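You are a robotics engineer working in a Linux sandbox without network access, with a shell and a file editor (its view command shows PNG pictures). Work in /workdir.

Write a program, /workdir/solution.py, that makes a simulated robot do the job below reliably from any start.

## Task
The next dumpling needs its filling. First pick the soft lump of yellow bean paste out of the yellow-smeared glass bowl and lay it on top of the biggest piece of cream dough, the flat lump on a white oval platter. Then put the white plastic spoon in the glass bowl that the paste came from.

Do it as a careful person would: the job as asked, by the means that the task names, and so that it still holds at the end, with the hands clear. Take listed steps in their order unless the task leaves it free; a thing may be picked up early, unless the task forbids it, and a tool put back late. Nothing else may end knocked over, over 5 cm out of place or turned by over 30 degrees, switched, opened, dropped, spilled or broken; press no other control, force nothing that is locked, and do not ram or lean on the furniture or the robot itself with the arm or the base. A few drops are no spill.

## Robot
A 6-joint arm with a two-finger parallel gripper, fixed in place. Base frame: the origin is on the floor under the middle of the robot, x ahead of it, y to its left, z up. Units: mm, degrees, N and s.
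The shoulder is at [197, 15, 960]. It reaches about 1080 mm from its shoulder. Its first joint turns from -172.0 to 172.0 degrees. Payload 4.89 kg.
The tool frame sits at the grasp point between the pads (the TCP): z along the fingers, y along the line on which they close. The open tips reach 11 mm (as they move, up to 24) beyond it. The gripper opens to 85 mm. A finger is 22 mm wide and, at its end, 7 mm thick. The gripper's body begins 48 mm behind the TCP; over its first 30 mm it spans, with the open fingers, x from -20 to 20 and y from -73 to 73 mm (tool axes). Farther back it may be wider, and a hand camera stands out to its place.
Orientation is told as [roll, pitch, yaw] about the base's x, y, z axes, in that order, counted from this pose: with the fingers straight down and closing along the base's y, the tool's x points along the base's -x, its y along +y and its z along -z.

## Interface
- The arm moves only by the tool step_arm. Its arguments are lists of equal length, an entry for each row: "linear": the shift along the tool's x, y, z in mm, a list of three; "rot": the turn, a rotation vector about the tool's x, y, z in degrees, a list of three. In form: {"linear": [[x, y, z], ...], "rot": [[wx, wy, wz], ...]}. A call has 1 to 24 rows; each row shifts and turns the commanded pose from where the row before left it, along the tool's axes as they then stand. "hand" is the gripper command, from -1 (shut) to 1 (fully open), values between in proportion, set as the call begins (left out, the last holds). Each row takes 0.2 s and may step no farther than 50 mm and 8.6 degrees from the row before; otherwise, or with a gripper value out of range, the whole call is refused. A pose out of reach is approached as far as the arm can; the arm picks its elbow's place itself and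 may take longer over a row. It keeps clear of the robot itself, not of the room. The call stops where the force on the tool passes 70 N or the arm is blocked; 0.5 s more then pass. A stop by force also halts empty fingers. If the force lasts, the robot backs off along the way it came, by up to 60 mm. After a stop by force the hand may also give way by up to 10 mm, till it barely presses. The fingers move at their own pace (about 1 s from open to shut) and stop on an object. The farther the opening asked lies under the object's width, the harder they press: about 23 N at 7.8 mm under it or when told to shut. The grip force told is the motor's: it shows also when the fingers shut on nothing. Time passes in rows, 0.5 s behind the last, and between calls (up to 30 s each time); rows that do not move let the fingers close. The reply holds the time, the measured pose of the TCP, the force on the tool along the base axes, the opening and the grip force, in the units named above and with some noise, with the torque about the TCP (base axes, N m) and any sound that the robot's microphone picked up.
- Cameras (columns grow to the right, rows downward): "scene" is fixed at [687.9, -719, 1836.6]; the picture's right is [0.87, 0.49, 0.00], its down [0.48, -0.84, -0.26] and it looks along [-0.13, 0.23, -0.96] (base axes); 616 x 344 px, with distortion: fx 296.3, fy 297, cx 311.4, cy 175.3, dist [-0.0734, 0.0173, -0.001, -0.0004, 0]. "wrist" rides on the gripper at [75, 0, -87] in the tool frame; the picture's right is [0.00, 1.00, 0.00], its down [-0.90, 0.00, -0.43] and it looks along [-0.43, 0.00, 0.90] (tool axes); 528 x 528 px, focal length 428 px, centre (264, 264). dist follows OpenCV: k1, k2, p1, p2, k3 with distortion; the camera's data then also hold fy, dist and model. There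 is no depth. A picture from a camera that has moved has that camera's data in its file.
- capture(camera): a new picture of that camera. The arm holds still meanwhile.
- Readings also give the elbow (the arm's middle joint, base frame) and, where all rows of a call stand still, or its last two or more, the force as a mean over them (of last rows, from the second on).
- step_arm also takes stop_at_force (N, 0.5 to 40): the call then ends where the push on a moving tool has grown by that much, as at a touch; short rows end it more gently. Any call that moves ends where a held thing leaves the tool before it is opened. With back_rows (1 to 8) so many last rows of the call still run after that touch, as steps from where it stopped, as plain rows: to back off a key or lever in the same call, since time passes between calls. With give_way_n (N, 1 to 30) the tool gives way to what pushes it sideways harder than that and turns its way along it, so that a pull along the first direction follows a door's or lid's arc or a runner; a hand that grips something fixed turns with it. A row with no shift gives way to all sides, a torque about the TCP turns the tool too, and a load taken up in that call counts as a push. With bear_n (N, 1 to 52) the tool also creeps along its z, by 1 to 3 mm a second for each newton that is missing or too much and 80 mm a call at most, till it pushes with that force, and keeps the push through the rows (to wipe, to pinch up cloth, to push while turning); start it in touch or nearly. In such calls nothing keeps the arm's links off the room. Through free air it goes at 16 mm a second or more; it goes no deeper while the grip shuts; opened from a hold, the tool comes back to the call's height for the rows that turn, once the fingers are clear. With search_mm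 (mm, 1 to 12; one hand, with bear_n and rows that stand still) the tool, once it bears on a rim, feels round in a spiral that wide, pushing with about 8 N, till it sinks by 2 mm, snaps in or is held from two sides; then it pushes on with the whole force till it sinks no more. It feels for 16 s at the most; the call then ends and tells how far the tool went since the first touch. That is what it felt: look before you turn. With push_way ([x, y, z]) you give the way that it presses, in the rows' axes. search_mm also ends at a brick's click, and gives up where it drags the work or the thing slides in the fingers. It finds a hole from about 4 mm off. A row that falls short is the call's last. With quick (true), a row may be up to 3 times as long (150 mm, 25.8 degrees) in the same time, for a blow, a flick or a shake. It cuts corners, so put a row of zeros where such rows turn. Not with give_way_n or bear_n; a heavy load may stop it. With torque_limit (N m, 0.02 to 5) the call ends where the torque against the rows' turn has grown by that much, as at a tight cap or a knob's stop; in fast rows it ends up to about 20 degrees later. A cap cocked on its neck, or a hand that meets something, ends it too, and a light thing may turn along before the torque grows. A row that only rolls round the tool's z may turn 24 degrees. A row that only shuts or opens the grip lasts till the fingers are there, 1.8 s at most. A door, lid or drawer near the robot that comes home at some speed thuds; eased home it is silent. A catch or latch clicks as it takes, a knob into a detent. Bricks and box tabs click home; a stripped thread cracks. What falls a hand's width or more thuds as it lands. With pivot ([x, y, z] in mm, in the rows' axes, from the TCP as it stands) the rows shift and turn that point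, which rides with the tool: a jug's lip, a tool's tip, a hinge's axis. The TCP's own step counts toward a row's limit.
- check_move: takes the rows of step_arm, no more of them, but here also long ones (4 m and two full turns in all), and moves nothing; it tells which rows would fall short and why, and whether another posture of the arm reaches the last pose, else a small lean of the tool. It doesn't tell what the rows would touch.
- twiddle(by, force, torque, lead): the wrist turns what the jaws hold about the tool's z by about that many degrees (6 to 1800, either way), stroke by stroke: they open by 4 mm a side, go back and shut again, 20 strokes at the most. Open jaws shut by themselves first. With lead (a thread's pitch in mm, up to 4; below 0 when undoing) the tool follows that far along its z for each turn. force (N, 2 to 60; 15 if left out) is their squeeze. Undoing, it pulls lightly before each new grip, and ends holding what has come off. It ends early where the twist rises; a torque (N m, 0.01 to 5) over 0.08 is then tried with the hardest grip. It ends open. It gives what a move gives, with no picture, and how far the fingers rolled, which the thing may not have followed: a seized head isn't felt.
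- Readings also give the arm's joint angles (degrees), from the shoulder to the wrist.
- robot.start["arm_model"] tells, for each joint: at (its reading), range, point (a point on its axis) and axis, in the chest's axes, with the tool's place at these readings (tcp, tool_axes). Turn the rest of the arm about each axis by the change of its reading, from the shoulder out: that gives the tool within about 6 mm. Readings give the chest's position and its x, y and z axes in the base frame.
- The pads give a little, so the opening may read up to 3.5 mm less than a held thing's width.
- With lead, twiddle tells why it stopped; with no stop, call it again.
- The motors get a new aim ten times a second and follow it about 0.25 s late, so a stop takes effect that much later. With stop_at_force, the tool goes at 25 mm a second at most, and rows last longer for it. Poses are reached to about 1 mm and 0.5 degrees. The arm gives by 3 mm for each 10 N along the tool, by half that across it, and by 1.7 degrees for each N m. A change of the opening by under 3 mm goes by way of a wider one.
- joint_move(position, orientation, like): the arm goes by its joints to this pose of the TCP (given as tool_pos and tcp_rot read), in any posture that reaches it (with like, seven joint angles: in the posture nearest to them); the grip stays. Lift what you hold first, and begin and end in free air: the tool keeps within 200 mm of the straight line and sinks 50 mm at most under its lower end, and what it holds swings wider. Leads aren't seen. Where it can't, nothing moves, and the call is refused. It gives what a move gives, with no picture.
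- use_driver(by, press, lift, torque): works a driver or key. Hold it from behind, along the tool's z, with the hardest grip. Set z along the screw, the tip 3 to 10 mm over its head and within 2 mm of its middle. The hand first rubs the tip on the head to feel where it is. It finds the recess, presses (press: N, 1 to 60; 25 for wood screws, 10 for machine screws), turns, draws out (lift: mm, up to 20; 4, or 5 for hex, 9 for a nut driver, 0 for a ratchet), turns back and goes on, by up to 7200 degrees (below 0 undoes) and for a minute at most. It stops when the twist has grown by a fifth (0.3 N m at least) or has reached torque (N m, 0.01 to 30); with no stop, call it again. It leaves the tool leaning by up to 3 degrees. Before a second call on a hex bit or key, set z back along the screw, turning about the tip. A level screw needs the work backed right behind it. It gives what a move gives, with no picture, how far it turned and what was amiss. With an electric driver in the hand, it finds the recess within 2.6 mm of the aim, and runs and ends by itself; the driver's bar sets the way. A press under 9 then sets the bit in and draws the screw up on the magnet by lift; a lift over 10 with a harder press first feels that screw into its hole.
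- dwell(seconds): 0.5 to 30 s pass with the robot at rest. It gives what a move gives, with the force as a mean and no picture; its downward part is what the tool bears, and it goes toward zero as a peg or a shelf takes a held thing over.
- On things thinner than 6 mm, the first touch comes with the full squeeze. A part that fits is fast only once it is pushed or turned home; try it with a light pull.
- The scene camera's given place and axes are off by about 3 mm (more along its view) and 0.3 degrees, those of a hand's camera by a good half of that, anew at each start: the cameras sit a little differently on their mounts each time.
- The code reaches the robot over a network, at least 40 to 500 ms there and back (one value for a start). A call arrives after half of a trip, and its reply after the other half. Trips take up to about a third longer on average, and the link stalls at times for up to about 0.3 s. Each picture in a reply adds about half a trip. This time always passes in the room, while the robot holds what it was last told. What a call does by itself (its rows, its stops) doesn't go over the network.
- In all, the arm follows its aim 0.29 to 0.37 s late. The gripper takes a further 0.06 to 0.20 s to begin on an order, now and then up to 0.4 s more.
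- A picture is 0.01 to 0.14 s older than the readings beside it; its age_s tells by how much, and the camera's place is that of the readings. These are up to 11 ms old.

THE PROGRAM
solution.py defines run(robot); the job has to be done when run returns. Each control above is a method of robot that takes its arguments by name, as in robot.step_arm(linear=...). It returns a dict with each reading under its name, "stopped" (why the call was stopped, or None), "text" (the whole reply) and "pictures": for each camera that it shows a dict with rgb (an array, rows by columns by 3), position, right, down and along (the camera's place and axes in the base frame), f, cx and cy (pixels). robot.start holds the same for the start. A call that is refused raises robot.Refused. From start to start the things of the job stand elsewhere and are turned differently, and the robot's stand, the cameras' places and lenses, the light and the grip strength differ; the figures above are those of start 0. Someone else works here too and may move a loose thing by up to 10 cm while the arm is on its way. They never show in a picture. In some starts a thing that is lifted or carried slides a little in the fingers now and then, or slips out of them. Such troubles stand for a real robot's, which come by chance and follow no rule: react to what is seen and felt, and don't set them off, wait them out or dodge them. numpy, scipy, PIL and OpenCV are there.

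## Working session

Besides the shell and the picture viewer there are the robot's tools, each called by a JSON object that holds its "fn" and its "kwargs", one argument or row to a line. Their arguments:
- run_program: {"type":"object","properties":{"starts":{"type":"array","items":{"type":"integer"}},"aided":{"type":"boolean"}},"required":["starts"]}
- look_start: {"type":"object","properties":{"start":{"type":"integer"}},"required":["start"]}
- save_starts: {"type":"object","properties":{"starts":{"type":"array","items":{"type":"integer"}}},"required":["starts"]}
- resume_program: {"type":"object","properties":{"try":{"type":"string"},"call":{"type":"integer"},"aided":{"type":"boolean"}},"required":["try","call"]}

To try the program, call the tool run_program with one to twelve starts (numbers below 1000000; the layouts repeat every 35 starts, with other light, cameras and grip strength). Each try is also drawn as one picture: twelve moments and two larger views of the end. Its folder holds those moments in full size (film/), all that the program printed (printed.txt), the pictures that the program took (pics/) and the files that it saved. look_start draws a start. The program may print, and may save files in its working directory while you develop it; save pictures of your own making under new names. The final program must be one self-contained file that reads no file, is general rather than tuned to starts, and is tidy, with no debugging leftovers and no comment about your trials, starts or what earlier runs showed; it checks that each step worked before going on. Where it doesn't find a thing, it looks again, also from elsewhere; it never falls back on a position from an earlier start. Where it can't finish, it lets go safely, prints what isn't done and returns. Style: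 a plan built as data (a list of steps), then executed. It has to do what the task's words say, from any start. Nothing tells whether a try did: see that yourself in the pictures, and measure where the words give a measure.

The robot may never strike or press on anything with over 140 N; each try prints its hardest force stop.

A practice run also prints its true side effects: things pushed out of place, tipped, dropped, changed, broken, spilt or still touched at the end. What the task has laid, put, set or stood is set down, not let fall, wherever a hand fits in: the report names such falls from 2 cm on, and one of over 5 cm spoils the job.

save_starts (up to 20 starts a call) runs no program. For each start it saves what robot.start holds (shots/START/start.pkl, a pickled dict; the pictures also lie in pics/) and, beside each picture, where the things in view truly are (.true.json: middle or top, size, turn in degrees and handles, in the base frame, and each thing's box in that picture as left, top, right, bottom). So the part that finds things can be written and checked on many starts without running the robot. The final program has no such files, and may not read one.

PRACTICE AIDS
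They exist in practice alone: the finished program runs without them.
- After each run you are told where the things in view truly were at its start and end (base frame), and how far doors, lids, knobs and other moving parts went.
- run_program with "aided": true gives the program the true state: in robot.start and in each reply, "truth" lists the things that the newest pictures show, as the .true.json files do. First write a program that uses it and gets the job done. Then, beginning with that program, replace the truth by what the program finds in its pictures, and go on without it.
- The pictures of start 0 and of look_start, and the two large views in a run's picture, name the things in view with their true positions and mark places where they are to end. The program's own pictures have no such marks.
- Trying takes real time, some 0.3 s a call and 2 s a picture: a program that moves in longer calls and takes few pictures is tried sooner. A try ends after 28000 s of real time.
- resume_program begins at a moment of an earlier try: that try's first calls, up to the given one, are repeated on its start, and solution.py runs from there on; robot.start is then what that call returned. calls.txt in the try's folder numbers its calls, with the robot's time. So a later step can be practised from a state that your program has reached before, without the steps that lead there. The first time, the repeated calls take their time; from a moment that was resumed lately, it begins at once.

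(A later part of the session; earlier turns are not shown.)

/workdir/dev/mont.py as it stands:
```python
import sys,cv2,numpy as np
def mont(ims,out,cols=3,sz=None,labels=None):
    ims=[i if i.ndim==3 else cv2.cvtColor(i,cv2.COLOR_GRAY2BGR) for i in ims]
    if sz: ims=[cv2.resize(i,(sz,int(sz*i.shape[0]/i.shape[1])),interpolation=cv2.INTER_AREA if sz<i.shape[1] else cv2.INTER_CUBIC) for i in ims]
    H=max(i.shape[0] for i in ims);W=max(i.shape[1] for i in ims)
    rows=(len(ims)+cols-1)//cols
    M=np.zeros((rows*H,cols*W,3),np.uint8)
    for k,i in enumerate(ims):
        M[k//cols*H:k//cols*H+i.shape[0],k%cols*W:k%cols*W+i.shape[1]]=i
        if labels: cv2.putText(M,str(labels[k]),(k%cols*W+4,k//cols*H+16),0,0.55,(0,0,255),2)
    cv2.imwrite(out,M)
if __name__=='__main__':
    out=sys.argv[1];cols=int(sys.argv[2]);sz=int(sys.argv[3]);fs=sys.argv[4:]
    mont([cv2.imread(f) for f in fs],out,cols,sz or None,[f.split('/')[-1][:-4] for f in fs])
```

```bash
cd /workdir; cat dev/p3_arm.py dev/p4_job.py dev/harness.py
```

```text
# ---------------------------------------------------------------- moving

class Arm:
    """The arm and its gripper, commanded in the base frame."""

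    def __init__(self, robot):
        self.robot = robot
        model = robot.start["arm_model"]
        joints, axes = np.array(model["point"]), np.array(model["axis"])
        in_plane = joints - np.outer(joints @ axes[1], axes[1])
        self.base = np.array(robot.start["chest position"]) + joints[0]
        self.span = np.linalg.norm(in_plane[[3, 4]] - in_plane[[1, 3]], axis=1).sum()
        self.offset = (joints[5] - joints[0]) @ axes[1]
        self.wrist_link = abs((joints[6] - joints[5]) @ axes[5])
        self.hand_length = abs((model["tcp"] - joints[5]) @ axes[6])
        self.reading = robot.start
        self.take_bearings()

    @property
    def pose(self):
        _, pitch, yaw = self.reading["tcp_rot"]
        return Pose(np.array(self.reading["tool_pos"], float), yaw, -pitch)

    @property
    def opening(self):
        return self.reading["grip_width"]

    def take_bearings(self):
        """After a stop the rows count from where the tool is, not from where it was sent."""
        turn = Rotation.from_euler("xyz", self.reading["tcp_rot"], degrees=True)
        self.aim, self.aim_axes = self.pose, turn.as_matrix() @ axes_of(0, 0)

    def outward(self, point):
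        return heading_of(point - self.base)

    def reaches(self, pose):
        """Whether the elbow and the last joint stay short of their limits."""
        x, _, z = axes_of(pose.heading, pose.tilt).T
        wrist = pose.at - self.hand_length * z - self.base
        radius = np.hypot(*wrist[:2])
        if radius < 2 * self.offset:
            return False
        across = direction(heading_of(wrist) + np.degrees(np.arccos(self.offset / radius)))
        link = np.cross(across, z) / np.linalg.norm(np.cross(across, z))
        stretch = np.linalg.norm(wrist + self.wrist_link * link - self.offset * across)
        return stretch < self.span - 12 and link @ x > np.cos(np.radians(150))

    def line_to(self, goal, step):
        """Poses along the straight way, turning so that the wrist does not wind up."""
        ends = [[*p.at, self.outward(p.at) + wrap(p.heading - self.outward(p.at)), p.tilt]
                for p in (self.aim, goal)]
        change = np.subtract(*ends)
        count = int(max(np.linalg.norm(change[:3]) / step, np.linalg.norm(change[3:]) / 7)) + 1
        return [Pose(row[:3], *row[3:]) for row in np.linspace(*ends, count + 1)[1:]]

    def send(self, goal, step, **options):
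        """Go straight to the goal; returns why the arm stopped short, if it did."""
        poses = self.line_to(goal, step) + [goal, goal]
        for first in range(0, len(poses), 24):
            linear, rot = [], []
            for pose in poses[first:first + 24]:
                axes = axes_of(pose.heading, pose.tilt)
                turn = Rotation.from_matrix(self.aim_axes.T @ axes)
                linear.append(((pose.at - self.aim.at) @ self.aim_axes).tolist())
                rot.append(turn.as_rotvec(degrees=True).tolist())
                self.aim, self.aim_axes = pose, axes
            try:
                self.reading = self.robot.step_arm(linear=linear, rot=rot, **options)
            except self.robot.Refused as refusal:
                self.take_bearings()
                raise Setback(f"a move was refused ({refusal})") from refusal
            if self.reading["stopped"]:
                self.take_bearings()
                return self.reading["stopped"]
        miss = np.linalg.norm(self.pose.at - goal.at)
        if miss > 4:
            self.take_bearings()
        if miss > 10:
            raise Setback("the arm fell short of its aim")
        return None

    def move(self, goal, step=35.0, **options):
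        """A move on which nothing is to be met."""
        stopped = self.send(goal, step, **options)
        if stopped:
            raise Setback(f"the arm was stopped ({stopped})")

    def feel(self, goal, force, step=3.0):
        """Go on gently until a touch; returns whether there was one."""
        return bool(self.send(goal, step, stop_at_force=force))

    def set_opening(self, opening):
        self.reading = self.robot.step_arm(linear=[[0, 0, 0]], rot=[[0, 0, 0]],
                                           hand=float(np.clip(opening / 42.5 - 1, -1, 1)))

    def close_softly(self, opening):
        """Close by the smallest steps that the gripper takes, so as not to mash what is soft."""
        for count in reversed(range(int((self.opening - opening) / 3.3))):
            self.set_opening(opening + 3.3 * count)


# ---------------------------------------------------------------- the job

HIGH_LOOK, LOW_LOOK = 300.0, 175.0      # from the hand camera to what it looks at
FREE_HEIGHT = 120.0                     # of the fingertips, when the empty hand travels
LAST_STRETCH = 12 * UP                  # every grip and release ends straight down
MARGIN = 12.0                           # wished for between the hand and the dishes
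SPOON_GRIP, SPOON_OPENING, SPOON_REST_TILT = 8.0, 28.0, 13.0

Option = namedtuple("Option", "cost pose entry opening closed", defaults=[None])


class Job:
    """What is known of the room, and the steps of the job."""

    def __init__(self, robot):
        self.robot, self.arm = robot, Arm(robot)
        self.counter = USUAL_COUNTER
        self.stone = {}
        self.scene_correction = np.zeros(3)
        self.places = {}
        self.other_dishes = np.empty((0, 3))
        self.taken = None               # the option by which the thing in the hand was gripped
        self.grip = None                # where that thing is in the tool frame
        self.blocked = []               # poses on the way to which the hand met something
        self.squeeze = 0.85             # opening on the paste, as a share of its width

    # ---- looking

    def view_of(self, camera, picture=None):
        picture = picture or self.robot.capture(camera=camera)["pictures"][camera]
        if camera not in self.stone:
            self.stone[camera] = stone_colour(picture["rgb"])
        if camera == "scene":
            return View(picture, self.stone[camera], self.scene_correction)
        view = View(picture, self.stone[camera])
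        for side in (1, -1):
            view.hide(to_world(self.arm.pose, finger_points(self.arm.opening) * [1, side, 1]))
        return view

    def look_pose(self, target, distance, side=0.0):
        for tilt in range(-5, 46, 3):
            pose = Pose(np.zeros(3), self.arm.outward(target), tilt)
            pose = shifted(pose, target - to_world(pose, CAMERA_AT + [0, side, 0] + distance * SIGHT))
            if self.arm.reaches(pose):
                return pose
        return None

    def look(self, target, distance=HIGH_LOOK, side=0.0):
        pose = self.look_pose(target, distance, side)
        if pose is None:
            raise Setback("the place to look at is out of reach")
        self.arm.move(pose, 25.0 if self.taken else 40.0)
        return self.view_of("wrist")

    def expected(self, thing):
        """Where the thing was last seen; failing that, at the dough or amid the fixed picture."""
        picture = self.robot.start["pictures"]["scene"]
        eye, along = np.array(picture["position"]), np.array(picture["along"])
        middle = eye + along * (self.counter - eye[2]) / along[2]
        return at_height(self.places.get(thing, self.places.get(DOUGH, middle)),
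                         self.counter + thing.height)

    def spot(self, thing, view, near, radius):
        """Look for the thing in this view and note its place."""
        found = thing.find(view, near, radius)
        if found:
            self.places[thing] = found.at
        return found

    def spot_in_scene(self, thing, scene):
        return self.spot(thing, scene, self.expected(thing), 260 if thing is SPOON else 750)

    def search(self, thing):
        """Look for a missing thing from above and from all round, with both cameras."""
        middle = self.expected(thing)
        for shift in [0 * UP, *(160 * direction(np.arange(0, 360, 60)))]:
            if self.look_pose(middle + shift, HIGH_LOOK):
                self.rise(FREE_HEIGHT)
                if (self.spot(thing, self.look(middle + shift), middle + shift, 150)
                        or self.spot_in_scene(thing, self.view_of("scene"))):
                    return
        raise Setback(f"the {thing.name} is not to be seen")

    def locate(self, thing, distance=HIGH_LOOK):
        """Bring the thing into the middle of the hand camera's view; returns it and the view."""
        if thing not in self.places:
            self.search(thing)
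        for side in (0, 30, -30, 0):
            aim = self.places[thing]
            view = self.look(aim, distance, side)
            found = self.spot(thing, view, aim, 120)
            if found and apart(found.at, aim) < 30:
                return found, view
            if not found:
                self.search(thing)
        raise Setback(f"the {thing.name} cannot be seen clearly")

    def second_look(self, view, target):
        """Note the bowl if this view has it, then look from beside, away from the glass."""
        self.spot(BOWL, view, at_height(target, self.counter + BOWL_HEIGHT), 190)
        return self.look(target, side=np.copysign(70, (self.expected(BOWL) - target) @ view.axes[:, 0]))

    # ---- choosing and making moves

    def choose(self, options):
        """The cheapest option in reach, counting want of room and likeness to blocked tries."""
        bowl = [bowl_wall(self.expected(BOWL))] if BOWL in self.places else []
        dishes = cKDTree(np.concatenate([self.other_dishes, *bowl]))
        best, least = None, np.inf
        for option in sorted(options, key=lambda option: option.cost):
            pose = option.pose
            if option.cost >= least:
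                break
            way = [pose] + [backed(shifted(pose, LAST_STRETCH), back) for back in (0, 20, 40, 70)]
            if not all(map(self.arm.reaches, way + self.arm.line_to(option.entry, 40))):
                continue
            hand = hand_points(option.opening)
            room = dishes.query(np.concatenate([to_world(stop, hand) for stop in way]),
                                distance_upper_bound=MARGIN)[0].min()
            repeats = sum(apart(old.at, pose.at) < 30 and abs(wrap(old.heading - pose.heading)) < 45
                          and abs(old.tilt - pose.tilt) < 12 for old in self.blocked)
            cost = option.cost + 8 * max(MARGIN - room, 0) + 40 * repeats
            if room > 3 and cost < least:
                best, least = option, cost
        if best is None:
            raise Setback("there is no way to get the hand there")
        return best

    def raised(self, pose, height):
        """The pose drawn back along the fingers till their tips are so high over the counter."""
        lack = self.counter + height - tips_height(pose, self.arm.opening)
        return backed(pose, max(lack, 0) / np.cos(np.radians(pose.tilt)))

    def rise(self, height, step=20.0):
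        goal = self.raised(self.arm.aim, height)
        if np.linalg.norm(goal.at - self.arm.aim.at) > 2:
            self.arm.move(goal, step)

    def pick_option(self, cost, pose, opening, closed=None):
        return Option(cost, pose, self.raised(shifted(pose, LAST_STRETCH), FREE_HEIGHT), opening, closed)

    def hover(self, option):
        """Come down along the fingers to a little short of a grip, and look from there."""
        self.arm.set_opening(option.opening)
        self.arm.move(option.entry)
        if self.arm.feel(backed(shifted(option.pose, LAST_STRETCH), 50), 4.0, 5.0):
            self.blocked.append(option.pose)
            raise Setback("something is in the hand's way")
        return self.view_of("wrist")

    def lower(self, pose, force, overshoot):
        """Go on to the pose and past it until a touch; returns how far above it that came."""
        touched = (self.arm.feel(shifted(pose, LAST_STRETCH), force + 1, 5.0)
                   or self.arm.feel(shifted(pose, -overshoot * UP), force, 2.0))
        return self.arm.pose.at[2] - pose.at[2] if touched else None

    def release(self, opening):
        self.arm.set_opening(opening)
        self.taken = None
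        self.rise(FREE_HEIGHT, 15.0)

    def lost(self, thing, resume):
        self.places[thing] = at_height(self.arm.pose.at, self.counter + thing.height)
        return Setback(f"the {thing.name} is not in the hand", resume)

    # ---- the steps

    def survey(self):
        """Measure the counter's height and take everything's place from the fixed camera."""
        picture = self.robot.start["pictures"]["scene"]
        scene = self.view_of("scene", picture)
        if not self.spot_in_scene(PASTE, scene):
            self.spot_in_scene(DOUGH, scene)
        middle = at_height(self.expected(PASTE), self.counter)
        views = [self.look(middle, HIGH_LOOK + 30, side) for side in (40, -40)]
        self.counter = counter_height(views, middle) or self.counter
        rough = self.spot_in_scene(PASTE, scene)
        exact = rough and find_lump(views[1], rough.at, 20)
        if exact:
            self.scene_correction = exact.at - rough.at
            scene = self.view_of("scene", picture)
        for thing in (PASTE, DOUGH, BOWL, SPOON):
            self.spot_in_scene(thing, scene)
        rims = find_rims(scene, at_height(middle, self.counter + BOWL_HEIGHT), 450)
        platter = find_platter_rim(scene, at_height(self.expected(DOUGH), self.counter + PLATTER_HEIGHT))
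        self.other_dishes = np.concatenate(
            [platter] + [bowl_wall(at) for at, _ in rims if apart(at, self.expected(BOWL)) > 30])

    def pinches(self, lump):
        """Ways to pinch the lump: across it or, where room is short, by its ends."""
        def width(heading):
            return np.ptp(lump.outline @ direction(heading + 90))

        axis, bowl = min(range(0, 180, 3), key=width), self.expected(BOWL)
        for quarter, skew, tilt in product(range(4), range(-20, 21, 10), range(-30, 31, 5)):
            heading, end_on = axis + 90 * quarter + skew, quarter % 2
            closed = (self.squeeze - 0.05 * end_on) * width(heading - skew)
            tips = lump.at + 11 * np.sin(np.radians(tilt)) * direction(heading)
            pose = backed(Pose(tips, heading, tilt), tip_reach(closed))
            pose = shifted(pose, (lump.at[2] - LUMP_MIDDLE - tips_height(pose, closed)) * UP)
            sight = to_world(backed(pose, 60), CAMERA_AT) - lump.at
            through_glass = (apart(lump.at + sight * BOWL_HEIGHT / sight[2], bowl) - 15
                             < BOWL_RADIUS < apart(lump.at, bowl))
            cost = (25 * end_on + 0.6 * abs(skew) + abs(tilt) + 30 * through_glass
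                    + 0.03 * abs(wrap(heading - self.arm.outward(lump.at))))
            yield self.pick_option(cost, pose, width(heading) + 11, closed)

    def check_paste_held(self):
        lump = find_lump(self.view_of("wrist"), to_world(self.arm.pose, self.grip), 16)
        if not lump:
            raise self.lost(PASTE, "check paste")
        self.grip = to_tool(self.arm.pose, lump.at)

    def pick_paste(self):
        self.rise(FREE_HEIGHT)
        lump, view = self.locate(PASTE)
        other_view = self.second_look(view, lump.at)
        other = find_lump(other_view, lump.at, 25)
        if not other:
            raise Setback("the paste is no longer where it was")
        at, miss = crossing([view.eye, other_view.eye], [lump.at, other.at])
        if miss > 5 or not -12 < at[2] - self.counter < 45:
            raise Setback("the two views of the paste disagree")
        self.taken, self.places[PASTE] = None, at

        option = self.choose(self.pinches(Patch(at, lump.outline)))
        lump = find_lump(self.hover(option), at, 10)
        if not lump:
            raise Setback("the paste is no longer where it was")
        pose = shifted(option.pose, lump.at - at)
        touch = self.lower(pose, 2.5, 15)
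        if touch is None or touch > 11:
            self.blocked.append(pose)
            raise Setback("the fingertips did not come down beside the paste")
        floor = tips_height(self.arm.pose, self.arm.opening)
        if abs(floor - self.counter) < 7 and at[2] - self.counter < LUMP_MIDDLE + 3:
            self.counter = floor
        self.arm.move(shifted(self.arm.aim, (floor + 1.2 - tips_height(self.arm.aim, option.closed)) * UP))
        self.taken = option._replace(pose=self.arm.aim)
        self.grip = to_tool(self.arm.pose, at_height(lump.at, floor + LUMP_MIDDLE))
        self.arm.close_softly(option.closed)
        try:
            self.rise(BOWL_HEIGHT + 14, 10.0)
            self.check_paste_held()
        except Setback as setback:
            self.squeeze = max(self.squeeze - 0.06, 0.7)
            raise Setback(f"the lift failed: {setback}") from setback

    def lay_paste(self):
        self.rise(BOWL_HEIGHT - 10, 10.0)
        self.check_paste_held()
        dough, _ = self.locate(DOUGH, LOW_LOOK)
        options = []
        for turn in range(-150, 151, 15):
            pose = Pose(np.zeros(3), self.arm.pose.heading + turn, self.taken.pose.tilt)
            lift = self.counter + DOUGH_TOP + 1.7 - tips_height(pose, self.arm.opening)
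            pose = shifted(pose, at_height(dough.at - to_world(pose, self.grip), lift))
            options.append(Option(0.1 * abs(turn), pose, shifted(pose, 40 * UP), self.arm.opening + 9))
        option = self.choose(options)
        self.arm.move(option.entry, 15.0)
        self.check_paste_held()
        pose = shifted(option.pose, at_height(dough.at - to_world(option.pose, self.grip), 0))
        touch = self.lower(pose, 1.5, 0)
        if touch is not None and touch > 12:
            raise Setback("the hand was stopped above the dough")
        self.places[PASTE] = at_height(dough.at, self.counter + DOUGH_TOP + LUMP_MIDDLE)
        self.release(option.opening)

    def check_paste(self):
        self.rise(FREE_HEIGHT)
        lump, view = self.locate(PASTE)
        dough = self.spot(DOUGH, view, self.expected(DOUGH), 120) or self.locate(DOUGH)[0]
        if apart(lump.at, dough.at) > 14:
            raise Setback("the paste does not lie on the dough", "pick paste")

    def spoon_grips(self, spoon):
        """Ways to grip the handle, best leaning as the hand will have to at the bowl."""
        bowl = at_height(self.expected(BOWL), self.counter + 115)
        outward = self.arm.outward(bowl)
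        needed = next((tilt for tilt in range(14, 27, 2) if self.arm.reaches(
            Pose(bowl + 12 * direction(outward), outward, tilt))), 28)
        point = spoon_points(spoon, [[SPOON_GRIP, 0, 2]])[0]
        for flip, lean in product((1, -1), range(-20, 21, 2)):
            pose = Pose(point, spoon.heading + 90 - 90 * flip, flip * spoon.tilt + lean)
            cost = abs(flip * SPOON_REST_TILT + lean - needed)
            yield self.pick_option(cost, backed(pose, tip_reach(SPOON_OPENING) - 8), SPOON_OPENING)

    def check_spoon_held(self):
        if self.arm.opening < 3:
            self.taken = None
            raise self.lost(SPOON, "pick spoon")

    def note_spoon_grip(self, spoon):
        self.grip = to_tool(self.arm.pose, spoon_points(spoon, [[0, 0, 0], [50, 0, 0]])) * [1, 0, 1]

    def pick_spoon(self):
        self.rise(FREE_HEIGHT)
        spoon, view = self.locate(SPOON)
        views = [view, self.second_look(view, spoon.at)]
        spoon, score = fit_spoon(views, spoon._replace(tilt=7.0), (3, 3, 10, 2, 10))
        if score < 0.55:
            raise Setback("the two views of the spoon disagree")
        self.places[SPOON] = spoon.at
        self.spot_in_scene(BOWL, self.view_of("scene"))

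        option = self.choose(self.spoon_grips(spoon))
        nearer, score = fit_spoon([self.hover(option)], spoon, (3, 3, 2, 2, 2))
        if score < 0.55:
            raise Setback("the spoon is no longer where it was")
        pose = shifted(option.pose, nearer.at - spoon.at)
        touch = self.lower(pose, 2.5, 9)
        if touch is not None and touch > 11:
            self.blocked.append(pose)
            raise Setback("the fingertips did not come down beside the handle")
        self.arm.move(backed(self.arm.aim, 2))
        self.arm.set_opening(0)
        if not 4 < self.arm.opening < 15:
            self.release(SPOON_OPENING)
            raise Setback("the fingers did not close on the handle")
        self.taken = option._replace(pose=self.arm.aim)
        self.note_spoon_grip(nearer)
        self.arm.move(shifted(self.arm.aim, 3 * direction(spoon.heading) + 15 * UP), 6.0)
        self.rise(BOWL_HEIGHT + 30)
        self.check_spoon_held()

    def put_spoon(self):
        self.check_spoon_held()
        self.rise(BOWL_HEIGHT + 30)
        bowl, view = self.locate(BOWL, LOW_LOOK)
        self.check_spoon_held()
        spoon, score = fit_spoon([view], carried_spoon(self.arm.pose, self.grip), (6, 6, 3, 1, 2))
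        if score > 0.5:
            self.note_spoon_grip(spoon)

        options = []
        for turn, tilt in product(range(-135, 136, 15), range(-30, 43, 2)):
            pose = Pose(np.zeros(3), self.arm.outward(bowl.at) + turn, tilt)
            spoon = carried_spoon(pose, self.grip)
            if -6 < spoon.tilt < 28:
                pose = shifted(pose, at_height(bowl.at, self.counter) + resting_place(spoon) - spoon.at)
                cost = abs(spoon.tilt - SPOON_REST_TILT) + 0.5 * abs(tilt) + 0.1 * abs(turn)
                options.append(Option(cost, pose, shifted(pose, 60 * UP), 22.0))
        option = self.choose(options)
        self.arm.move(option.entry, 15.0)
        touch = self.lower(option.pose, 1.5, 14)
        self.check_spoon_held()
        if touch is None or touch > 20:
            self.arm.move(option.entry, 15.0)
            raise Setback("the spoon did not come to rest in the bowl")
        self.places[SPOON] = carried_spoon(self.arm.pose, self.grip).at
        self.release(option.opening)

    def check_spoon(self):
        self.rise(FREE_HEIGHT)
        spoon, view = self.locate(SPOON)
        bowl = self.spot(BOWL, view, self.expected(BOWL), 120) or self.locate(BOWL)[0]
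        if apart(spoon.at, bowl.at) > 35:
            raise Setback("the spoon does not lie in the bowl", "pick spoon")

    def leave_safely(self):
        """Set down what may be in the hand where it was taken, and draw the hand clear."""
        self.rise(FREE_HEIGHT)
        if self.taken:
            self.arm.move(self.taken.entry, 25.0)
            self.arm.feel(self.taken.pose, 1.5)
            self.release(self.taken.opening)


Step = namedtuple("Step", "name action goal tries")
PLAN = [
    Step("survey", Job.survey, "find the things", 3),
    Step("pick paste", Job.pick_paste, "pick up the bean paste", 6),
    Step("lay paste", Job.lay_paste, "lay it on the biggest piece of dough", 8),
    Step("check paste", Job.check_paste, "see that it lies there", 5),
    Step("pick spoon", Job.pick_spoon, "pick up the spoon", 6),
    Step("put spoon", Job.put_spoon, "put it in the paste bowl", 8),
    Step("check spoon", Job.check_spoon, "see that it lies there", 3),
    Step("check again", Job.check_paste, "see that the paste has stayed on the dough", 3),
]


def run(robot):
    job = Job(robot)
    names = [step.name for step in PLAN]
    failures = dict.fromkeys(names, 0)
    index = 0
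    while index < len(PLAN):
        step = PLAN[index]
        try:
            step.action(job)
            index += 1
        except Setback as setback:
            print(f"{step.name}: {setback}")
            failures[step.name] += 1
            index = names.index(setback.resume or step.name)
            if failures[step.name] >= step.tries:
                break
    if index == len(PLAN):
        print("Done: the paste lies on the dough and the spoon in the paste bowl.")
        return
    try:
        job.leave_safely()
    except Setback as setback:
        print(f"leaving: {setback}")
    print("Not done: " + "; ".join(step.goal for step in PLAN[index:]))


# ---- practice harness (not part of the final program)
import pickle as _pk, time as _tm, sys as _sys, traceback as _tb, builtins as _bi
_dbg=open('debug.txt','w'); _LOG=[]
np.set_printoptions(legacy='1.25',precision=1,suppress=True,linewidth=200)
def _d(*a): _bi.print(*a,file=_dbg,flush=True)
def print(*a): _bi.print(*a); _d('PRINT',*a)
def _stack(): return '/'.join(f.name for f in _tb.extract_stack()[:-2] if f.name in vars(Job) or f.name in vars(Arm))
class _Robot:
    def __init__(s,r): s.r=r; s.start=r.start; s.Refused=r.Refused; s.last=r.start; s.truth={}; s.n=0; s.note(r.start)
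    def note(s,r):
        for t in r.get('truth') or []:
            n=t['name']
            if n in('bean paste lump','dough lump','plastic spoon','glass paste bowl'):
                if n not in s.truth or np.linalg.norm(np.subtract(t['centre'],s.truth[n]['centre']))>2: _d('      TRUE',n,t['centre'],t.get('yaw'),t.get('tilt'))
                s.truth[n]=t
    def step_arm(s,**k):
        r=s.r.step_arm(**k); s.last=r; s.n+=1
        _d(s.n,f"t={r['time_s']}",_stack(),len(k['linear']),{a:round(b,2) for a,b in k.items() if a not in('linear','rot')},r['tool_pos'],r['tcp_rot'],'w',r['grip_width'],r['grip_force'],'F',r['force'],r['stopped'] or '',[l for l in r['text'].split('\n') if 'sound' in l.lower()] or '')
        return r
    def capture(s,camera):
        r=s.r.capture(camera=camera); s.n+=1; _d(s.n,'PIC',len(_LOG),camera,_stack()); s.note(r)
        _LOG.append(dict(tag=_stack().split('/')[0],cam=camera,pic=r['pictures'][camera],truth=dict(s.truth),width=s.last['grip_width'],p=s.last['tool_pos'],rpy=s.last['tcp_rot']))
        return r
def _wrap(f,show):
    def g(*a,**k):
        r=f(*a,**k); _d('      ',f.__name__,show(a,r)); return r
    g.__name__=f.__name__; return g
_at=lambda r: None if r is None else (r.at,)+tuple(round(float(x),1) for x in r[1:] if x is not None and np.ndim(x)==0)
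find_lump=_wrap(find_lump,lambda a,r:(a[1],a[2],'->',_at(r),None if r is None else np.array(cv2.minAreaRect(r.outline[:,:2].astype(np.float32))[1])))
fit_spoon=_wrap(fit_spoon,lambda a,r:(len(a[0]),_at(r[0]),round(r[1],2)))
counter_height=_wrap(counter_height,lambda a,r:r)
crossing=_wrap(crossing,lambda a,r:r)
find_rims=_wrap(find_rims,lambda a,r:[(x[:2],round(float(y),3)) for x,y in r])
Job.spot=_wrap(Job.spot,lambda a,r:(a[1].name,a[3],a[4],'->',_at(r)))
Job.choose=_wrap(Job.choose,lambda a,r:(round(r.cost,1),_at(r.pose),round(r.opening,1),r.closed,'counter',round(a[0].counter,1)))
Job.lower=_wrap(Job.lower,lambda a,r:r)
_run=run
def run(robot):
    try: _run(_Robot(robot))
    finally: _pk.dump(_LOG,open('log.pkl','wb'))
```

```bash
cd /workdir; cat runs/016_start44/debug.txt | cut -c1-260 | head -90; cat dev/pics.py; cat /tmp/t4.py
```

```text
      TRUE bean paste lump [741.0, -560.0, 805.0] None None
      TRUE dough lump [748.0, -277.0, 810.0] None None
      TRUE plastic spoon [859.0, -298.0, 823.0] -174.0 14
      TRUE glass paste bowl [658.0, -753.0, 832.0] -56.0 0
       spot ('bean paste', array([ 511.2, -501. ,  805.5]), 750, '->', None)
       spot ('big piece of dough', array([ 511.2, -501. ,  812. ]), 750, '->', (array([ 750.5, -279.4,  812. ]),))
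1 t=5.3 survey/look/move/send 19 {} [717.8, -309.4, 1023.8] [-0.1, 4.9, -22.1] w 85.3 0.0 F [0.2, -0.2, 0.9]  
2 PIC 0 wrist survey/look/view_of
3 t=7.1 survey/look/move/send 4 {} [745.9, -234.9, 1024.7] [-0.1, 4.9, -22.1] w 85.3 0.1 F [0.3, 1.1, -0.1]  
4 PIC 1 wrist survey/look/view_of
       counter_height 812.5
       spot ('bean paste', array([ 750.5, -279.4,  818. ]), 750, '->', None)
       spot ('bean paste', array([ 750.5, -279.4,  818. ]), 750, '->', None)
       spot ('big piece of dough', array([ 750.5, -279.4,  824.5]), 750, '->', (array([ 751.5, -280.6,  824.5]),))
       find_rims [(array([ 662. , -752.4]), 0.106), (array([ 992.4, -579.9]), 0.0), (array([154.4,  -2.3]), 0.0)]
       spot ('paste bowl', array([ 751.5, -280.6,  876.5]), 750, '->', (array([ 662. , -752.4,  876.5]),))
       fit_spoon (1, (array([ 859.6, -302.8,  829.8]), 6.0, 20.0), 0.86)
       spot ('spoon', array([ 751.5, -280.6,  832.5]), 260, '->', (array([ 859.6, -302.8,  829.8]), 6.0, 20.0))
       find_rims [(array([ 992.1, -579.8]), -0.0)]
5 t=16.4 pick_paste/locate/search/look/move/send 4 {} [740.4, -276.3, 1016.1] [-0.1, 4.9, -22.1] w 85.3 0.0 F [-0.4, 0.8, -0.7]  
6 PIC 2 wrist pick_paste/locate/search/look/view_of
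       spot ('bean paste', array([ 751.5, -280.6,  818. ]), 150, '->', None)
7 PIC 3 scene pick_paste/locate/search/view_of
       spot ('bean paste', array([ 751.5, -280.6,  818. ]), 750, '->', None)
8 t=19.2 pick_paste/locate/search/look/move/send 6 {} [873.0, -268.5, 1009.6] [0.0, -4.0, -18.5] w 85.3 0.0 F [0.2, 0.2, -0.1]  
9 PIC 4 wrist pick_paste/locate/search/look/view_of
       spot ('bean paste', array([ 911.5, -280.6,  818. ]), 150, '->', None)
10 PIC 5 scene pick_paste/locate/search/view_of
       spot ('bean paste', array([ 751.5, -280.6,  818. ]), 750, '->', (array([ 746. , -558.7,  818. ]),))
11 t=22.9 pick_paste/locate/look/move/send 10 {} [723.6, -541.2, 1013.5] [0.1, -1.2, -39.0] w 85.3 0.0 F [0.7, 0.5, -0.3]  
12 PIC 6 wrist pick_paste/locate/look/view_of
       spot ('bean paste', array([ 746. , -558.7,  818. ]), 120, '->', (array([ 738.5, -555.6,  818. ]),))
       find_rims [(array([ 801. , -397.1]), 0.0)]
       spot ('paste bowl', array([ 738.5, -555.6,  876.5]), 190, '->', None)
13 t=25.1 pick_paste/second_look/look/move/send 4 {} [759.9, -482.6, 1014.2] [0.0, -1.2, -39.5] w 85.3 0.0 F [0.1, -0.3, 0.0]  
14 PIC 7 wrist pick_paste/second_look/look/view_of
       find_lump (array([ 738.5, -555.6,  818. ]), 25, '->', (array([ 740., -553.,  818.]),), array([21. , 35.3]))
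       crossing (array([ 741.8, -558.5,  805.3]), 0.08877764603756293)
       choose (0.2, (array([ 741.8, -558.5,  824. ]), 315.0, 0.0), 31.5, 17.430182156248417, 'counter', 812.5)
15 t=27.3 pick_paste/hover/set_opening 1 {'hand': -0.26} [759.9, -482.6, 1014.2] [0.0, -1.2, -39.5] w 31.9 0.0 F [0.0, -0.4, 0.9]  
16 t=29.0 pick_paste/hover/move/send 5 {} [739.6, -561.6, 944.8] [0.0, 0.0, -45.2] w 31.9 0.0 F [0.4, -0.9, 0.3]  
17 t=32.5 pick_paste/hover/feel/send 14 {'stop_at_force': 4.0} [742.9, -556.3, 885.6] [0.0, 0.0, -44.7] w 31.9 0.0 F [0.0, 0.1, 1.0]  
18 PIC 8 wrist pick_paste/hover/view_of
       find_lump (array([ 741.8, -558.5,  805.3]), 10, '->', (array([ 741.7, -558.4,  805.3]),), array([21. , 36.7]))
19 t=36.0 pick_paste/lower/feel/send 13 {'stop_at_force': 3.5} [744.4, -556.1, 834.2] [0.0, 0.0, -44.7] w 31.9 0.0 F [-0.7, 0.1, 0.8]  
20 t=38.4 pick_paste/lower/feel/send 15 {'stop_at_force': 2.5} [742.6, -556.7, 823.3] [0.0, 0.0, -44.7] w 31.9 0.0 F [-0.1, -1.0, 0.8] stopped in row 9: the force on the tool changed by as much as was asked; the commanded pose now lies on the row's line, as fa
       lower -0.7376909737969299
21 t=39.7 pick_paste/move/send 3 {} [743.0, -557.2, 825.4] [0.0, 0.0, -44.7] w 31.9 0.0 F [0.0, -0.3, -0.4]  
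22 t=41.0 pick_paste/close_softly/set_opening 1 {'hand': -0.36} [743.0, -557.2, 825.4] [0.0, 0.0, -45.1] w 27.8 0.0 F [-0.6, 0.8, 0.1]  
23 t=42.6 pick_paste/close_softly/set_opening 1 {'hand': -0.43} [743.0, -557.2, 825.4] [0.0, 0.0, -45.1] w 24.3 0.0 F [-0.1, 0.1, -0.3]  
24 t=44.2 pick_paste/close_softly/set_opening 1 {'hand': -0.51} [743.0, -557.2, 825.4] [0.0, 0.0, -45.1] w 20.6 0.0 F [-0.9, 0.5, -0.6]  
25 t=45.3 pick_paste/close_softly/set_opening 1 {'hand': -0.59} [743.0, -557.2, 825.5] [0.0, 0.0, -45.1] w 16.6 0.4 F [-0.2, -0.5, -0.4]  
26 t=48.2 pick_paste/rise/move/send 11 {} [742.2, -557.1, 914.0] [0.0, 0.0, -45.1] w 16.6 0.0 F [0.2, -0.9, -0.6]  
27 PIC 9 wrist pick_paste/check_paste_held/view_of
      TRUE bean paste lump [742.0, -557.0, 894.0] None None
       find_lump (array([ 740.9, -558.3,  894. ]), 16, '->', (array([ 742. , -556.6,  894. ]),), array([13.8, 38.5]))
28 PIC 10 wrist lay_paste/check_paste_held/view_of
       find_lump (array([ 742. , -556.6,  894. ]), 16, '->', (array([ 742. , -556.6,  894. ]),), array([13.8, 38.2]))
29 t=51.8 lay_paste/locate/look/move/send 13 {} [773.8, -289.2, 900.2] [0.0, 4.9, -22.5] w 16.6 0.3 F [0.1, 1.1, -0.2]  
30 PIC 11 wrist lay_paste/locate/look/view_of
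      TRUE bean paste lump [773.0, -289.0, 880.0] None None
       spot ('big piece of dough', array([ 751.5, -280.6,  824.5]), 120, '->', (array([ 742.8, -276.1,  824.5]),))
       choose (0.0, (array([ 743.2, -276.5,  855.5]), -22.5, -0.0), 25.6, None, 'counter', 812.5)
31 t=53.9 lay_paste/move/send 5 {} [743.4, -276.2, 894.9] [0.2, -0.1, -22.6] w 16.6 0.2 F [0.0, 0.8, 0.3]  
32 PIC 12 wrist lay_paste/check_paste_held/view_of
      TRUE bean paste lump [744.0, -276.0, 875.0] None None
       find_lump (array([ 743. , -275.8,  874.9]), 16, '->', (array([ 743.2, -275.9,  874.9]),), array([14., 38.]))
33 t=56.5 lay_paste/lower/feel/send 8 {'stop_at_force': 2.5} [745.1, -276.6, 867.2] [0.2, -0.1, -22.6] w 16.6 0.3 F [0.7, -0.2, -0.5]  
34 t=59.0 lay_paste/lower/feel/send 9 {'stop_at_force': 1.5} [744.1, -277.3, 854.3] [0.2, -0.1, -22.6] w 16.6 0.1 F [0.4, 0.1, -0.2]  
       lower None
35 t=60.4 lay_paste/release/set_opening 1 {'hand': -0.4} [744.1, -277.3, 854.3] [0.2, -0.1, -22.6] w 25.7 0.1 F [-0.1, -0.3, 0.0]  
36 t=62.9 lay_paste/release/rise/move/send 9 {} [745.2, -276.0, 953.7] [0.2, -0.1, -22.6] w 25.7 0.1 F [0.6, -0.6, 0.8]  
37 t=64.4 check_paste/locate/look/move/send 4 {} [736.7, -273.1, 1029.9] [0.0, 4.7, -22.1] w 25.7 0.0 F [0.0, -0.2, -0.4]  
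38 PIC 13 wrist check_paste/locate/look/view_of
      TRUE bean paste lump [745.0, -273.0, 821.0] None None
       spot ('bean paste', array([ 742.8, -276.1,  835. ]), 120, '->', (array([ 742.1, -270.5,  835. ]),))
       spot ('big piece of dough', array([ 742.8, -276.1,  824.5]), 120, '->', (array([ 743.8, -274.7,  824.5]),))
39 t=66.6 pick_spoon/locate/look/move/send 5 {} [842.5, -296.1, 1021.8] [0.0, 1.8, -21.1] w 25.7 0.1 F [-0.5, 0.0, -0.4]  
40 PIC 14 wrist pick_spoon/locate/look/view_of
       fit_spoon (1, (array([ 860.2, -297.7,  822.6]), 4.7, 4.2), 0.95)
       spot ('spoon', array([ 859.6, -302.8,  829.8]), 120, '->', (array([ 860.2, -297.7,  822.6]), 4.7, 4.2))
       find_rims []
       spot ('paste bowl', array([ 860.2, -297.7,  876.5]), 190, '->', None)
41 t=69.8 pick_spoon/second_look/look/move/send 4 {} [865.7, -226.2, 1019.6] [0.0, 1.8, -20.6] w 25.7 0.1 F [-0.2, 0.0, 1.1]  
42 PIC 15 wrist pick_spoon/second_look/look/view_of
       fit_spoon (2, (array([ 859.2, -297.5,  827.1]), 5.5, 12.7), 0.93)
43 PIC 16 scene pick_spoon/view_of
       find_rims [(array([ 662.6, -751.9]), 0.107), (array([ 992.4, -580.8]), 0.0)]
       spot ('paste bowl', array([ 662. , -752.4,  876.5]), 750, '->', (array([ 662.6, -751.9,  876.5]),))
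       choose (1.0, (array([ 861.5, -297.3,  845.7]), 5.5, 18.7), 28.0, None, 'counter', 812.5)
import sys,pickle
sys.path.insert(0,'/workdir/dev')
from mont import mont
# pics.py cols size run:idx,idx run:tag ...
ims=[];lab=[]
for a in sys.argv[3:]:
    r,sel=a.split(':'); sel=sel.split(',')
    for k,l in enumerate(pickle.load(open(f'/workdir/runs/{r}/log.pkl','rb'))):
        if str(k) in sel or l['tag'] in sel or sel==['all']: ims.append(l['pic']['rgb'][:,:,::-1].copy());lab.append(r.split('start')[-1]+' '+str(k)+' '+l['tag'])
mont(ims,'/tmp/a.png',int(sys.argv[1]),int(sys.argv[2]),lab)
import sys,time,pickle,glob; sys.path.insert(0,'/workdir/dev')
src=open('/workdir/dev/p1_geometry.py').read()+open('/workdir/dev/p2_vision.py').read().replace("yellow[cell[::-1]]))","yellow[cell[::-1]],score.max()))").replace("score.max() > 0.36","score.max() > 0.15")
exec(src)
from mont import mont
np.set_printoptions(legacy='1.25',precision=2,suppress=True,linewidth=200)
ims=[];lab=[]
for r in sorted(glob.glob('/workdir/runs/016_start*')):
    log=pickle.load(open(r+'/log.pkl','rb')); stone=stone_colour(log[0]['pic']['rgb'])
    k,l=[(k,l) for k,l in enumerate(log) if l['tag']=='put_spoon'][0]
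    v=View(l['pic'],stone);P=Pose(np.array(l['p']),l['rpy'][2],-l['rpy'][1])
    for s in (1,-1): v.hide(to_world(P,finger_points(l['width'])*[1,s,1]))
    B=np.array(l['truth']['glass paste bowl']['centre'])
    print(r[-8:],[( (a-B)[:2],round(y,3),round(sc,2)) for a,y,sc in find_rims(v,at_height(B,864),120)])
    ims.append(l['pic']['rgb'][:,:,::-1].copy());lab.append(r[-8:])
mont(ims,'/tmp/a.png',6,260,lab)
```

```bash
cd /workdir; cat runs/016_start11/debug.txt | cut -c1-260 | head -120
```

```text
      TRUE bean paste lump [741.0, -560.0, 805.0] None None
      TRUE dough lump [748.0, -277.0, 810.0] None None
      TRUE plastic spoon [859.0, -298.0, 823.0] -174.0 14
      TRUE glass paste bowl [727.0, -759.0, 832.0] -174.0 0
       spot ('bean paste', array([ 637.6, -480.6,  805.5]), 750, '->', (array([ 739.9, -553.1,  805.5]),))
1 t=5.3 survey/look/move/send 14 {} [682.3, -555.6, 1021.2] [-0.2, -1.1, -39.0] w 85.4 0.0 F [-0.4, -0.6, 0.0]  
2 PIC 0 wrist survey/look/view_of
3 t=7.3 survey/look/move/send 4 {} [732.2, -494.1, 1022.5] [-0.2, -1.1, -39.0] w 85.4 0.1 F [-1.1, 1.4, -0.1]  
4 PIC 1 wrist survey/look/view_of
       counter_height 802.0
       spot ('bean paste', array([ 739.9, -553.1,  807.5]), 750, '->', (array([ 740.3, -552.8,  807.5]),))
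       find_lump (array([ 740.3, -552.8,  807.5]), 20, '->', (array([ 739.5, -558.4,  807.5]),), array([21.4, 36.4]))
       spot ('bean paste', array([ 740.3, -552.8,  807.5]), 750, '->', (array([ 739.5, -558.2,  807.5]),))
       spot ('big piece of dough', array([ 638.2, -480.4,  814. ]), 750, '->', (array([ 745.4, -275.1,  814. ]),))
       find_rims [(array([ 726.4, -757.7]), 0.143), (array([ 989.1, -576.7]), -0.0)]
       spot ('paste bowl', array([ 745.4, -275.1,  866. ]), 750, '->', (array([ 726.4, -757.7,  866. ]),))
       fit_spoon (1, (array([ 854.6, -297. ,  822.6]), 5.8, 14.7), 0.91)
       spot ('spoon', array([ 745.4, -275.1,  822. ]), 260, '->', (array([ 854.6, -297. ,  822.6]), 5.8, 14.7))
       find_rims [(array([ 725.9, -757.7]), 0.143), (array([ 989.4, -577.7]), 0.0)]
5 t=21.1 pick_paste/locate/look/move/send 4 {} [715.7, -536.6, 1002.1] [-0.1, -1.0, -39.3] w 85.4 0.0 F [0.4, 0.4, -0.9]  
6 PIC 2 wrist pick_paste/locate/look/view_of
       spot ('bean paste', array([ 739.5, -558.2,  807.5]), 120, '->', (array([ 739.5, -558.3,  807.5]),))
       find_rims []
       spot ('paste bowl', array([ 739.5, -558.3,  866. ]), 190, '->', None)
7 t=23.7 pick_paste/second_look/look/move/send 4 {} [761.7, -484.4, 1002.2] [-0.1, -1.0, -39.3] w 85.4 0.0 F [0.0, -0.7, -0.2]  
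8 PIC 3 wrist pick_paste/second_look/look/view_of
       find_lump (array([ 739.5, -558.3,  807.5]), 25, '->', (array([ 739.8, -558.5,  807.5]),), array([21.6, 36.6]))
       crossing (array([ 739.7, -558.5,  807.4]), 0.3081053076821262)
       choose (0.3, (array([ 739.7, -558.5,  826.1]), 312.0, 0.0), 32.4, 18.165068091113195, 'counter', 802.0)
9 t=26.2 pick_paste/hover/set_opening 1 {'hand': -0.24} [761.6, -484.1, 1002.3] [-0.1, -1.0, -39.3] w 32.4 0.1 F [-0.3, -0.2, 0.5]  
10 t=28.0 pick_paste/hover/move/send 5 {} [739.4, -559.3, 932.1] [0.0, 0.3, -47.9] w 32.4 0.1 F [0.1, -0.1, 0.2]  
11 t=31.1 pick_paste/hover/feel/send 11 {'stop_at_force': 4.0} [739.7, -558.2, 888.1] [0.0, 0.3, -47.8] w 32.4 0.1 F [0.6, 0.7, -0.5]  
12 PIC 4 wrist pick_paste/hover/view_of
       find_lump (array([ 739.7, -558.5,  807.4]), 10, '->', (array([ 740.3, -558.2,  807.4]),), array([21. , 36.3]))
13 t=34.8 pick_paste/lower/feel/send 13 {'stop_at_force': 3.5} [739.9, -557.8, 838.8] [0.0, 0.3, -47.8] w 32.4 0.0 F [0.5, 0.2, -0.2]  
14 t=37.7 pick_paste/lower/feel/send 16 {'stop_at_force': 2.5} [739.8, -558.0, 823.2] [0.0, 0.3, -47.8] w 32.4 0.0 F [-0.1, 0.0, -0.1] stopped in row 11: the force on the tool changed by as much as was asked; the commanded pose now lies on the row's line, as f
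       lower -2.9381472014424617
15 t=39.2 pick_paste/move/send 3 {} [739.9, -557.8, 824.9] [0.0, 0.3, -47.8] w 32.4 0.1 F [0.3, -0.3, -0.6]  
16 t=41.0 pick_paste/close_softly/set_opening 1 {'hand': -0.34} [739.9, -557.8, 824.8] [0.0, 0.3, -47.8] w 28.2 0.0 F [-0.4, -0.6, -1.2]  
17 t=42.7 pick_paste/close_softly/set_opening 1 {'hand': -0.42} [739.9, -557.8, 824.8] [0.0, 0.3, -47.8] w 24.4 0.1 F [0.8, 0.1, 0.0]  
18 t=43.7 pick_paste/close_softly/set_opening 1 {'hand': -0.49} [739.9, -557.8, 824.8] [0.0, 0.3, -47.8] w 21.3 0.0 F [-0.4, 0.5, -0.3]  
19 t=45.4 pick_paste/close_softly/set_opening 1 {'hand': -0.57} [739.9, -557.8, 824.8] [0.0, 0.3, -47.8] w 18.3 0.3 F [-0.7, -0.2, 0.5]  
20 t=48.2 pick_paste/rise/move/send 10 {} [741.0, -558.1, 902.1] [0.0, 0.3, -47.8] w 18.3 0.4 F [0.3, -0.4, -0.6]  
21 PIC 5 wrist pick_paste/check_paste_held/view_of
      TRUE bean paste lump [743.0, -560.0, 882.0] None None
       find_lump (array([ 741.4, -558.5,  882.5]), 16, '->', (array([ 742.6, -559.8,  882.5]),), array([16.1, 38.5]))
22 PIC 6 wrist lay_paste/check_paste_held/view_of
       find_lump (array([ 742.6, -559.8,  882.5]), 16, '->', (array([ 742.6, -559.8,  882.5]),), array([16. , 38.5]))
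23 t=52.5 lay_paste/locate/look/move/send 14 {} [767.0, -283.7, 889.1] [-0.1, 5.0, -21.9] w 18.3 0.6 F [0.4, -0.2, -0.5]  
24 PIC 7 wrist lay_paste/locate/look/view_of
      TRUE bean paste lump [768.0, -284.0, 869.0] None None
       spot ('big piece of dough', array([ 745.4, -275.1,  814. ]), 120, '->', (array([ 743.1, -278.4,  814. ]),))
       choose (0.0, (array([ 740.9, -277.6,  842.8]), -21.9, -0.3), 27.3, None, 'counter', 799.8)
25 t=54.6 lay_paste/move/send 4 {} [741.4, -277.0, 880.6] [-0.2, 0.1, -22.0] w 18.3 0.1 F [0.5, -0.3, -0.3]  
26 PIC 8 wrist lay_paste/check_paste_held/view_of
      TRUE bean paste lump [744.0, -278.0, 861.0] None None
       find_lump (array([ 743.7, -277.8,  861. ]), 16, '->', (array([ 743.4, -277.8,  861. ]),), array([16.1, 37.7]))
27 t=57.4 lay_paste/lower/feel/send 8 {'stop_at_force': 2.5} [742.0, -276.9, 853.3] [-0.2, 0.1, -22.0] w 18.3 0.2 F [0.2, 0.0, 0.1]  
28 t=60.0 lay_paste/lower/feel/send 9 {'stop_at_force': 1.5} [742.2, -276.6, 841.6] [-0.2, 0.1, -22.0] w 18.3 0.6 F [-0.1, -0.3, -0.4]  
       lower None
29 t=61.5 lay_paste/release/set_opening 1 {'hand': -0.36} [742.2, -276.6, 841.6] [-0.2, 0.1, -22.0] w 27.7 0.1 F [0.5, 0.0, 0.8]  
30 t=64.1 lay_paste/release/rise/move/send 9 {} [741.7, -276.3, 941.5] [-0.2, 0.1, -22.0] w 27.7 0.2 F [0.4, -0.1, 0.2]  
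31 t=65.7 check_paste/locate/look/move/send 4 {} [733.6, -274.2, 1017.7] [-0.4, 4.7, -22.4] w 27.7 0.2 F [-1.2, -0.6, 1.2]  
32 PIC 9 wrist check_paste/locate/look/view_of
      TRUE bean paste lump [786.0, -264.0, 815.0] None None
       spot ('bean paste', array([ 743.1, -278.4,  822.3]), 120, '->', (array([ 781.3, -263.1,  822.3]),))
33 t=67.7 check_paste/locate/look/move/send 3 {} [760.9, -288.7, 1017.9] [-0.4, 4.7, -20.3] w 27.7 0.1 F [-0.5, 0.3, 0.5]  
34 PIC 10 wrist check_paste/locate/look/view_of
       spot ('bean paste', array([ 781.3, -263.1,  822.3]), 120, '->', (array([ 781.5, -263.4,  822.3]),))
       spot ('big piece of dough', array([ 743.1, -278.4,  811.8]), 120, '->', (array([ 743.4, -278.1,  811.8]),))
PRINT check paste: the paste does not lie on the dough
35 t=69.7 pick_paste/locate/look/move/send 3 {} [772.8, -258.9, 1017.7] [-0.4, 4.7, -20.3] w 27.7 0.1 F [0.5, -0.6, -0.5]  
36 PIC 11 wrist pick_paste/locate/look/view_of
       spot ('bean paste', array([ 781.5, -263.4,  822.3]), 120, '->', (array([ 782. , -263. ,  822.3]),))
       find_rims []
       spot ('paste bowl', array([ 782. , -263. ,  863.8]), 190, '->', None)
37 t=72.2 pick_paste/second_look/look/move/send 4 {} [795.5, -190.8, 1015.0] [-0.4, 4.7, -20.3] w 27.7 0.1 F [-0.8, 0.8, 0.1]  
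38 PIC 12 wrist pick_paste/second_look/look/view_of
       find_lump (array([ 782. , -263. ,  822.3]), 25, '->', (array([ 782.5, -262.3,  822.3]),), array([19.1, 35.4]))
       crossing (array([ 783. , -263.4,  818.9]), 0.26137883604700163)
       choose (1.0, (array([ 783. , -263.4,  837.8]), 306.0, 0.0), 29.2, 15.469688291013332, 'counter', 799.8)
39 t=74.6 pick_paste/hover/set_opening 1 {'hand': -0.31} [795.4, -190.9, 1015.0] [-0.4, 4.7, -20.3] w 29.1 0.1 F [0.2, -0.3, -0.1]  
40 t=76.8 pick_paste/hover/move/send 7 {} [784.6, -266.1, 946.3] [0.2, 0.1, -53.7] w 29.1 0.1 F [0.7, 0.5, -0.4]  
41 t=80.0 pick_paste/hover/feel/send 12 {'stop_at_force': 4.0} [783.7, -262.1, 898.6] [0.2, 0.1, -54.2] w 29.1 0.0 F [0.0, 0.6, -0.2]  
42 PIC 13 wrist pick_paste/hover/view_of
       find_lump (array([ 783. , -263.4,  818.9]), 10, '->', (array([ 783.8, -262.1,  818.9]),), array([19. , 36.9]))
43 t=83.8 pick_paste/lower/feel/send 13 {'stop_at_force': 3.5} [783.3, -261.2, 848.7] [0.2, 0.1, -54.2] w 29.1 0.0 F [0.1, 0.8, -0.7]  
44 t=86.5 pick_paste/lower/feel/send 16 {'stop_at_force': 2.5} [783.4, -261.3, 835.6] [0.2, 0.2, -54.2] w 29.5 0.1 F [0.1, 0.1, 0.8] stopped in row 10: the force on the tool changed by as much as was asked; the commanded pose now lies on the row's line, as far
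       lower -2.1520144121459452
45 t=87.9 pick_paste/move/send 3 {} [783.6, -261.4, 837.3] [-0.3, 0.3, -54.2] w 29.0 0.1 F [0.2, 0.0, -0.7]  
46 t=89.2 pick_paste/close_softly/set_opening 1 {'hand': -0.4} [783.6, -261.4, 837.3] [-0.3, 0.3, -54.2] w 25.4 0.0 F [0.8, -0.6, -0.1]  
47 t=90.8 pick_paste/close_softly/set_opening 1 {'hand': -0.48} [783.6, -261.4, 837.4] [-0.3, 0.3, -54.2] w 21.9 0.0 F [0.2, -0.3, 0.1]  
48 t=92.5 pick_paste/close_softly/set_opening 1 {'hand': -0.56} [783.6, -261.4, 837.4] [-0.3, 0.3, -54.2] w 19.5 0.5 F [0.7, 0.8, 0.6]  
49 t=93.5 pick_paste/close_softly/set_opening 1 {'hand': -0.64} [783.6, -261.4, 837.4] [-0.3, 0.3, -54.2] w 15.1 0.7 F [0.2, 0.0, -0.3]  
50 t=96.2 pick_paste/rise/move/send 9 {} [783.5, -261.3, 901.7] [-0.3, 0.3, -54.2] w 15.1 0.6 F [-0.4, 0.7, 0.0]  
51 PIC 14 wrist pick_paste/check_paste_held/view_of
      TRUE bean paste lump [786.0, -264.0, 879.0] None None
       find_lump (array([ 783.7, -262. ,  881.9]), 16, '->', (array([ 784.8, -263.2,  881.9]),), array([12.7, 40.8]))
52 PIC 15 wrist lay_paste/check_paste_held/view_of
       find_lump (array([ 784.8, -263.2,  881.9]), 16, '->', (array([ 784.8, -263.1,  881.9]),), array([12.8, 40.5]))
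53 t=99.1 lay_paste/locate/look/move/send 7 {} [765.0, -286.5, 887.4] [-0.1, 5.2, -22.3] w 15.1 0.1 F [0.7, 0.1, -0.8]  
54 PIC 16 wrist lay_paste/locate/look/view_of
      TRUE bean paste lump [767.0, -287.0, 865.0] None None
       spot ('big piece of dough', array([ 743.4, -278.1,  811.8]), 120, '->', (array([ 744.2, -277.3,  811.8]),))
       choose (0.0, (array([ 742.1, -276.4,  842.9]), -22.3, -0.2), 24.1, None, 'counter', 799.8)
55 t=101.2 lay_paste/move/send 4 {} [741.5, -277.3, 882.9] [-0.2, 0.5, -22.3] w 15.1 0.0 F [0.6, 1.6, 0.2]  
56 PIC 17 wrist lay_paste/check_paste_held/view_of
      TRUE bean paste lump [745.0, -278.0, 860.0] None None
       find_lump (array([ 743.5, -278.1,  863.1]), 16, '->', (array([ 743.1, -278. ,  863.1]),), array([12.8, 40.6]))
57 t=104.0 lay_paste/lower/feel/send 8 {'stop_at_force': 2.5} [742.6, -276.9, 855.6] [-0.2, 0.5, -22.3] w 15.1 0.1 F [0.0, -0.1, -0.3]  
58 t=106.6 lay_paste/lower/feel/send 9 {'stop_at_force': 1.5} [742.6, -277.0, 843.6] [-0.2, 0.5, -22.3] w 15.1 0.1 F [-0.3, -0.1, 1.2]  
       lower None
59 t=107.8 lay_paste/release/set_opening 1 {'hand': -0.43} [742.6, -277.0, 843.6] [-0.2, 0.5, -22.3] w 24.3 0.1 F [0.3, 0.9, 0.4]  
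60 t=110.5 lay_paste/release/rise/move/send 9 {} [744.6, -277.2, 944.1] [-0.3, 0.3, -22.3] w 24.3 0.0 F [0.4, 0.4, -0.1]  
61 t=112.1 check_paste/locate/look/move/send 4 {} [735.9, -273.1, 1020.7] [-0.2, 5.0, -22.3] w 24.3 0.1 F [-0.2, 0.3, 1.2]  
62 PIC 18 wrist check_paste/locate/look/view_of
      TRUE bean paste lump [745.0, -278.0, 823.0] None None
       spot ('bean paste', array([ 744.2, -277.3,  822.3]), 120, '->', (array([ 743.7, -278.7,  822.3]),))
       spot ('big piece of dough', array([ 744.2, -277.3,  811.8]), 120, '->', (array([ 744.6, -278.9,  811.8]),))
63 t=114.7 pick_spoon/locate/look/move/send 5 {} [836.7, -288.9, 1016.9] [-0.4, 2.0, -20.6] w 24.3 0.1 F [-0.1, 0.2, 0.1]  
```

```bash
cd /workdir; python3 dev/pics.py 3 480 016_start11:7,8,9,13,16,18
```

```text
(no output)
```

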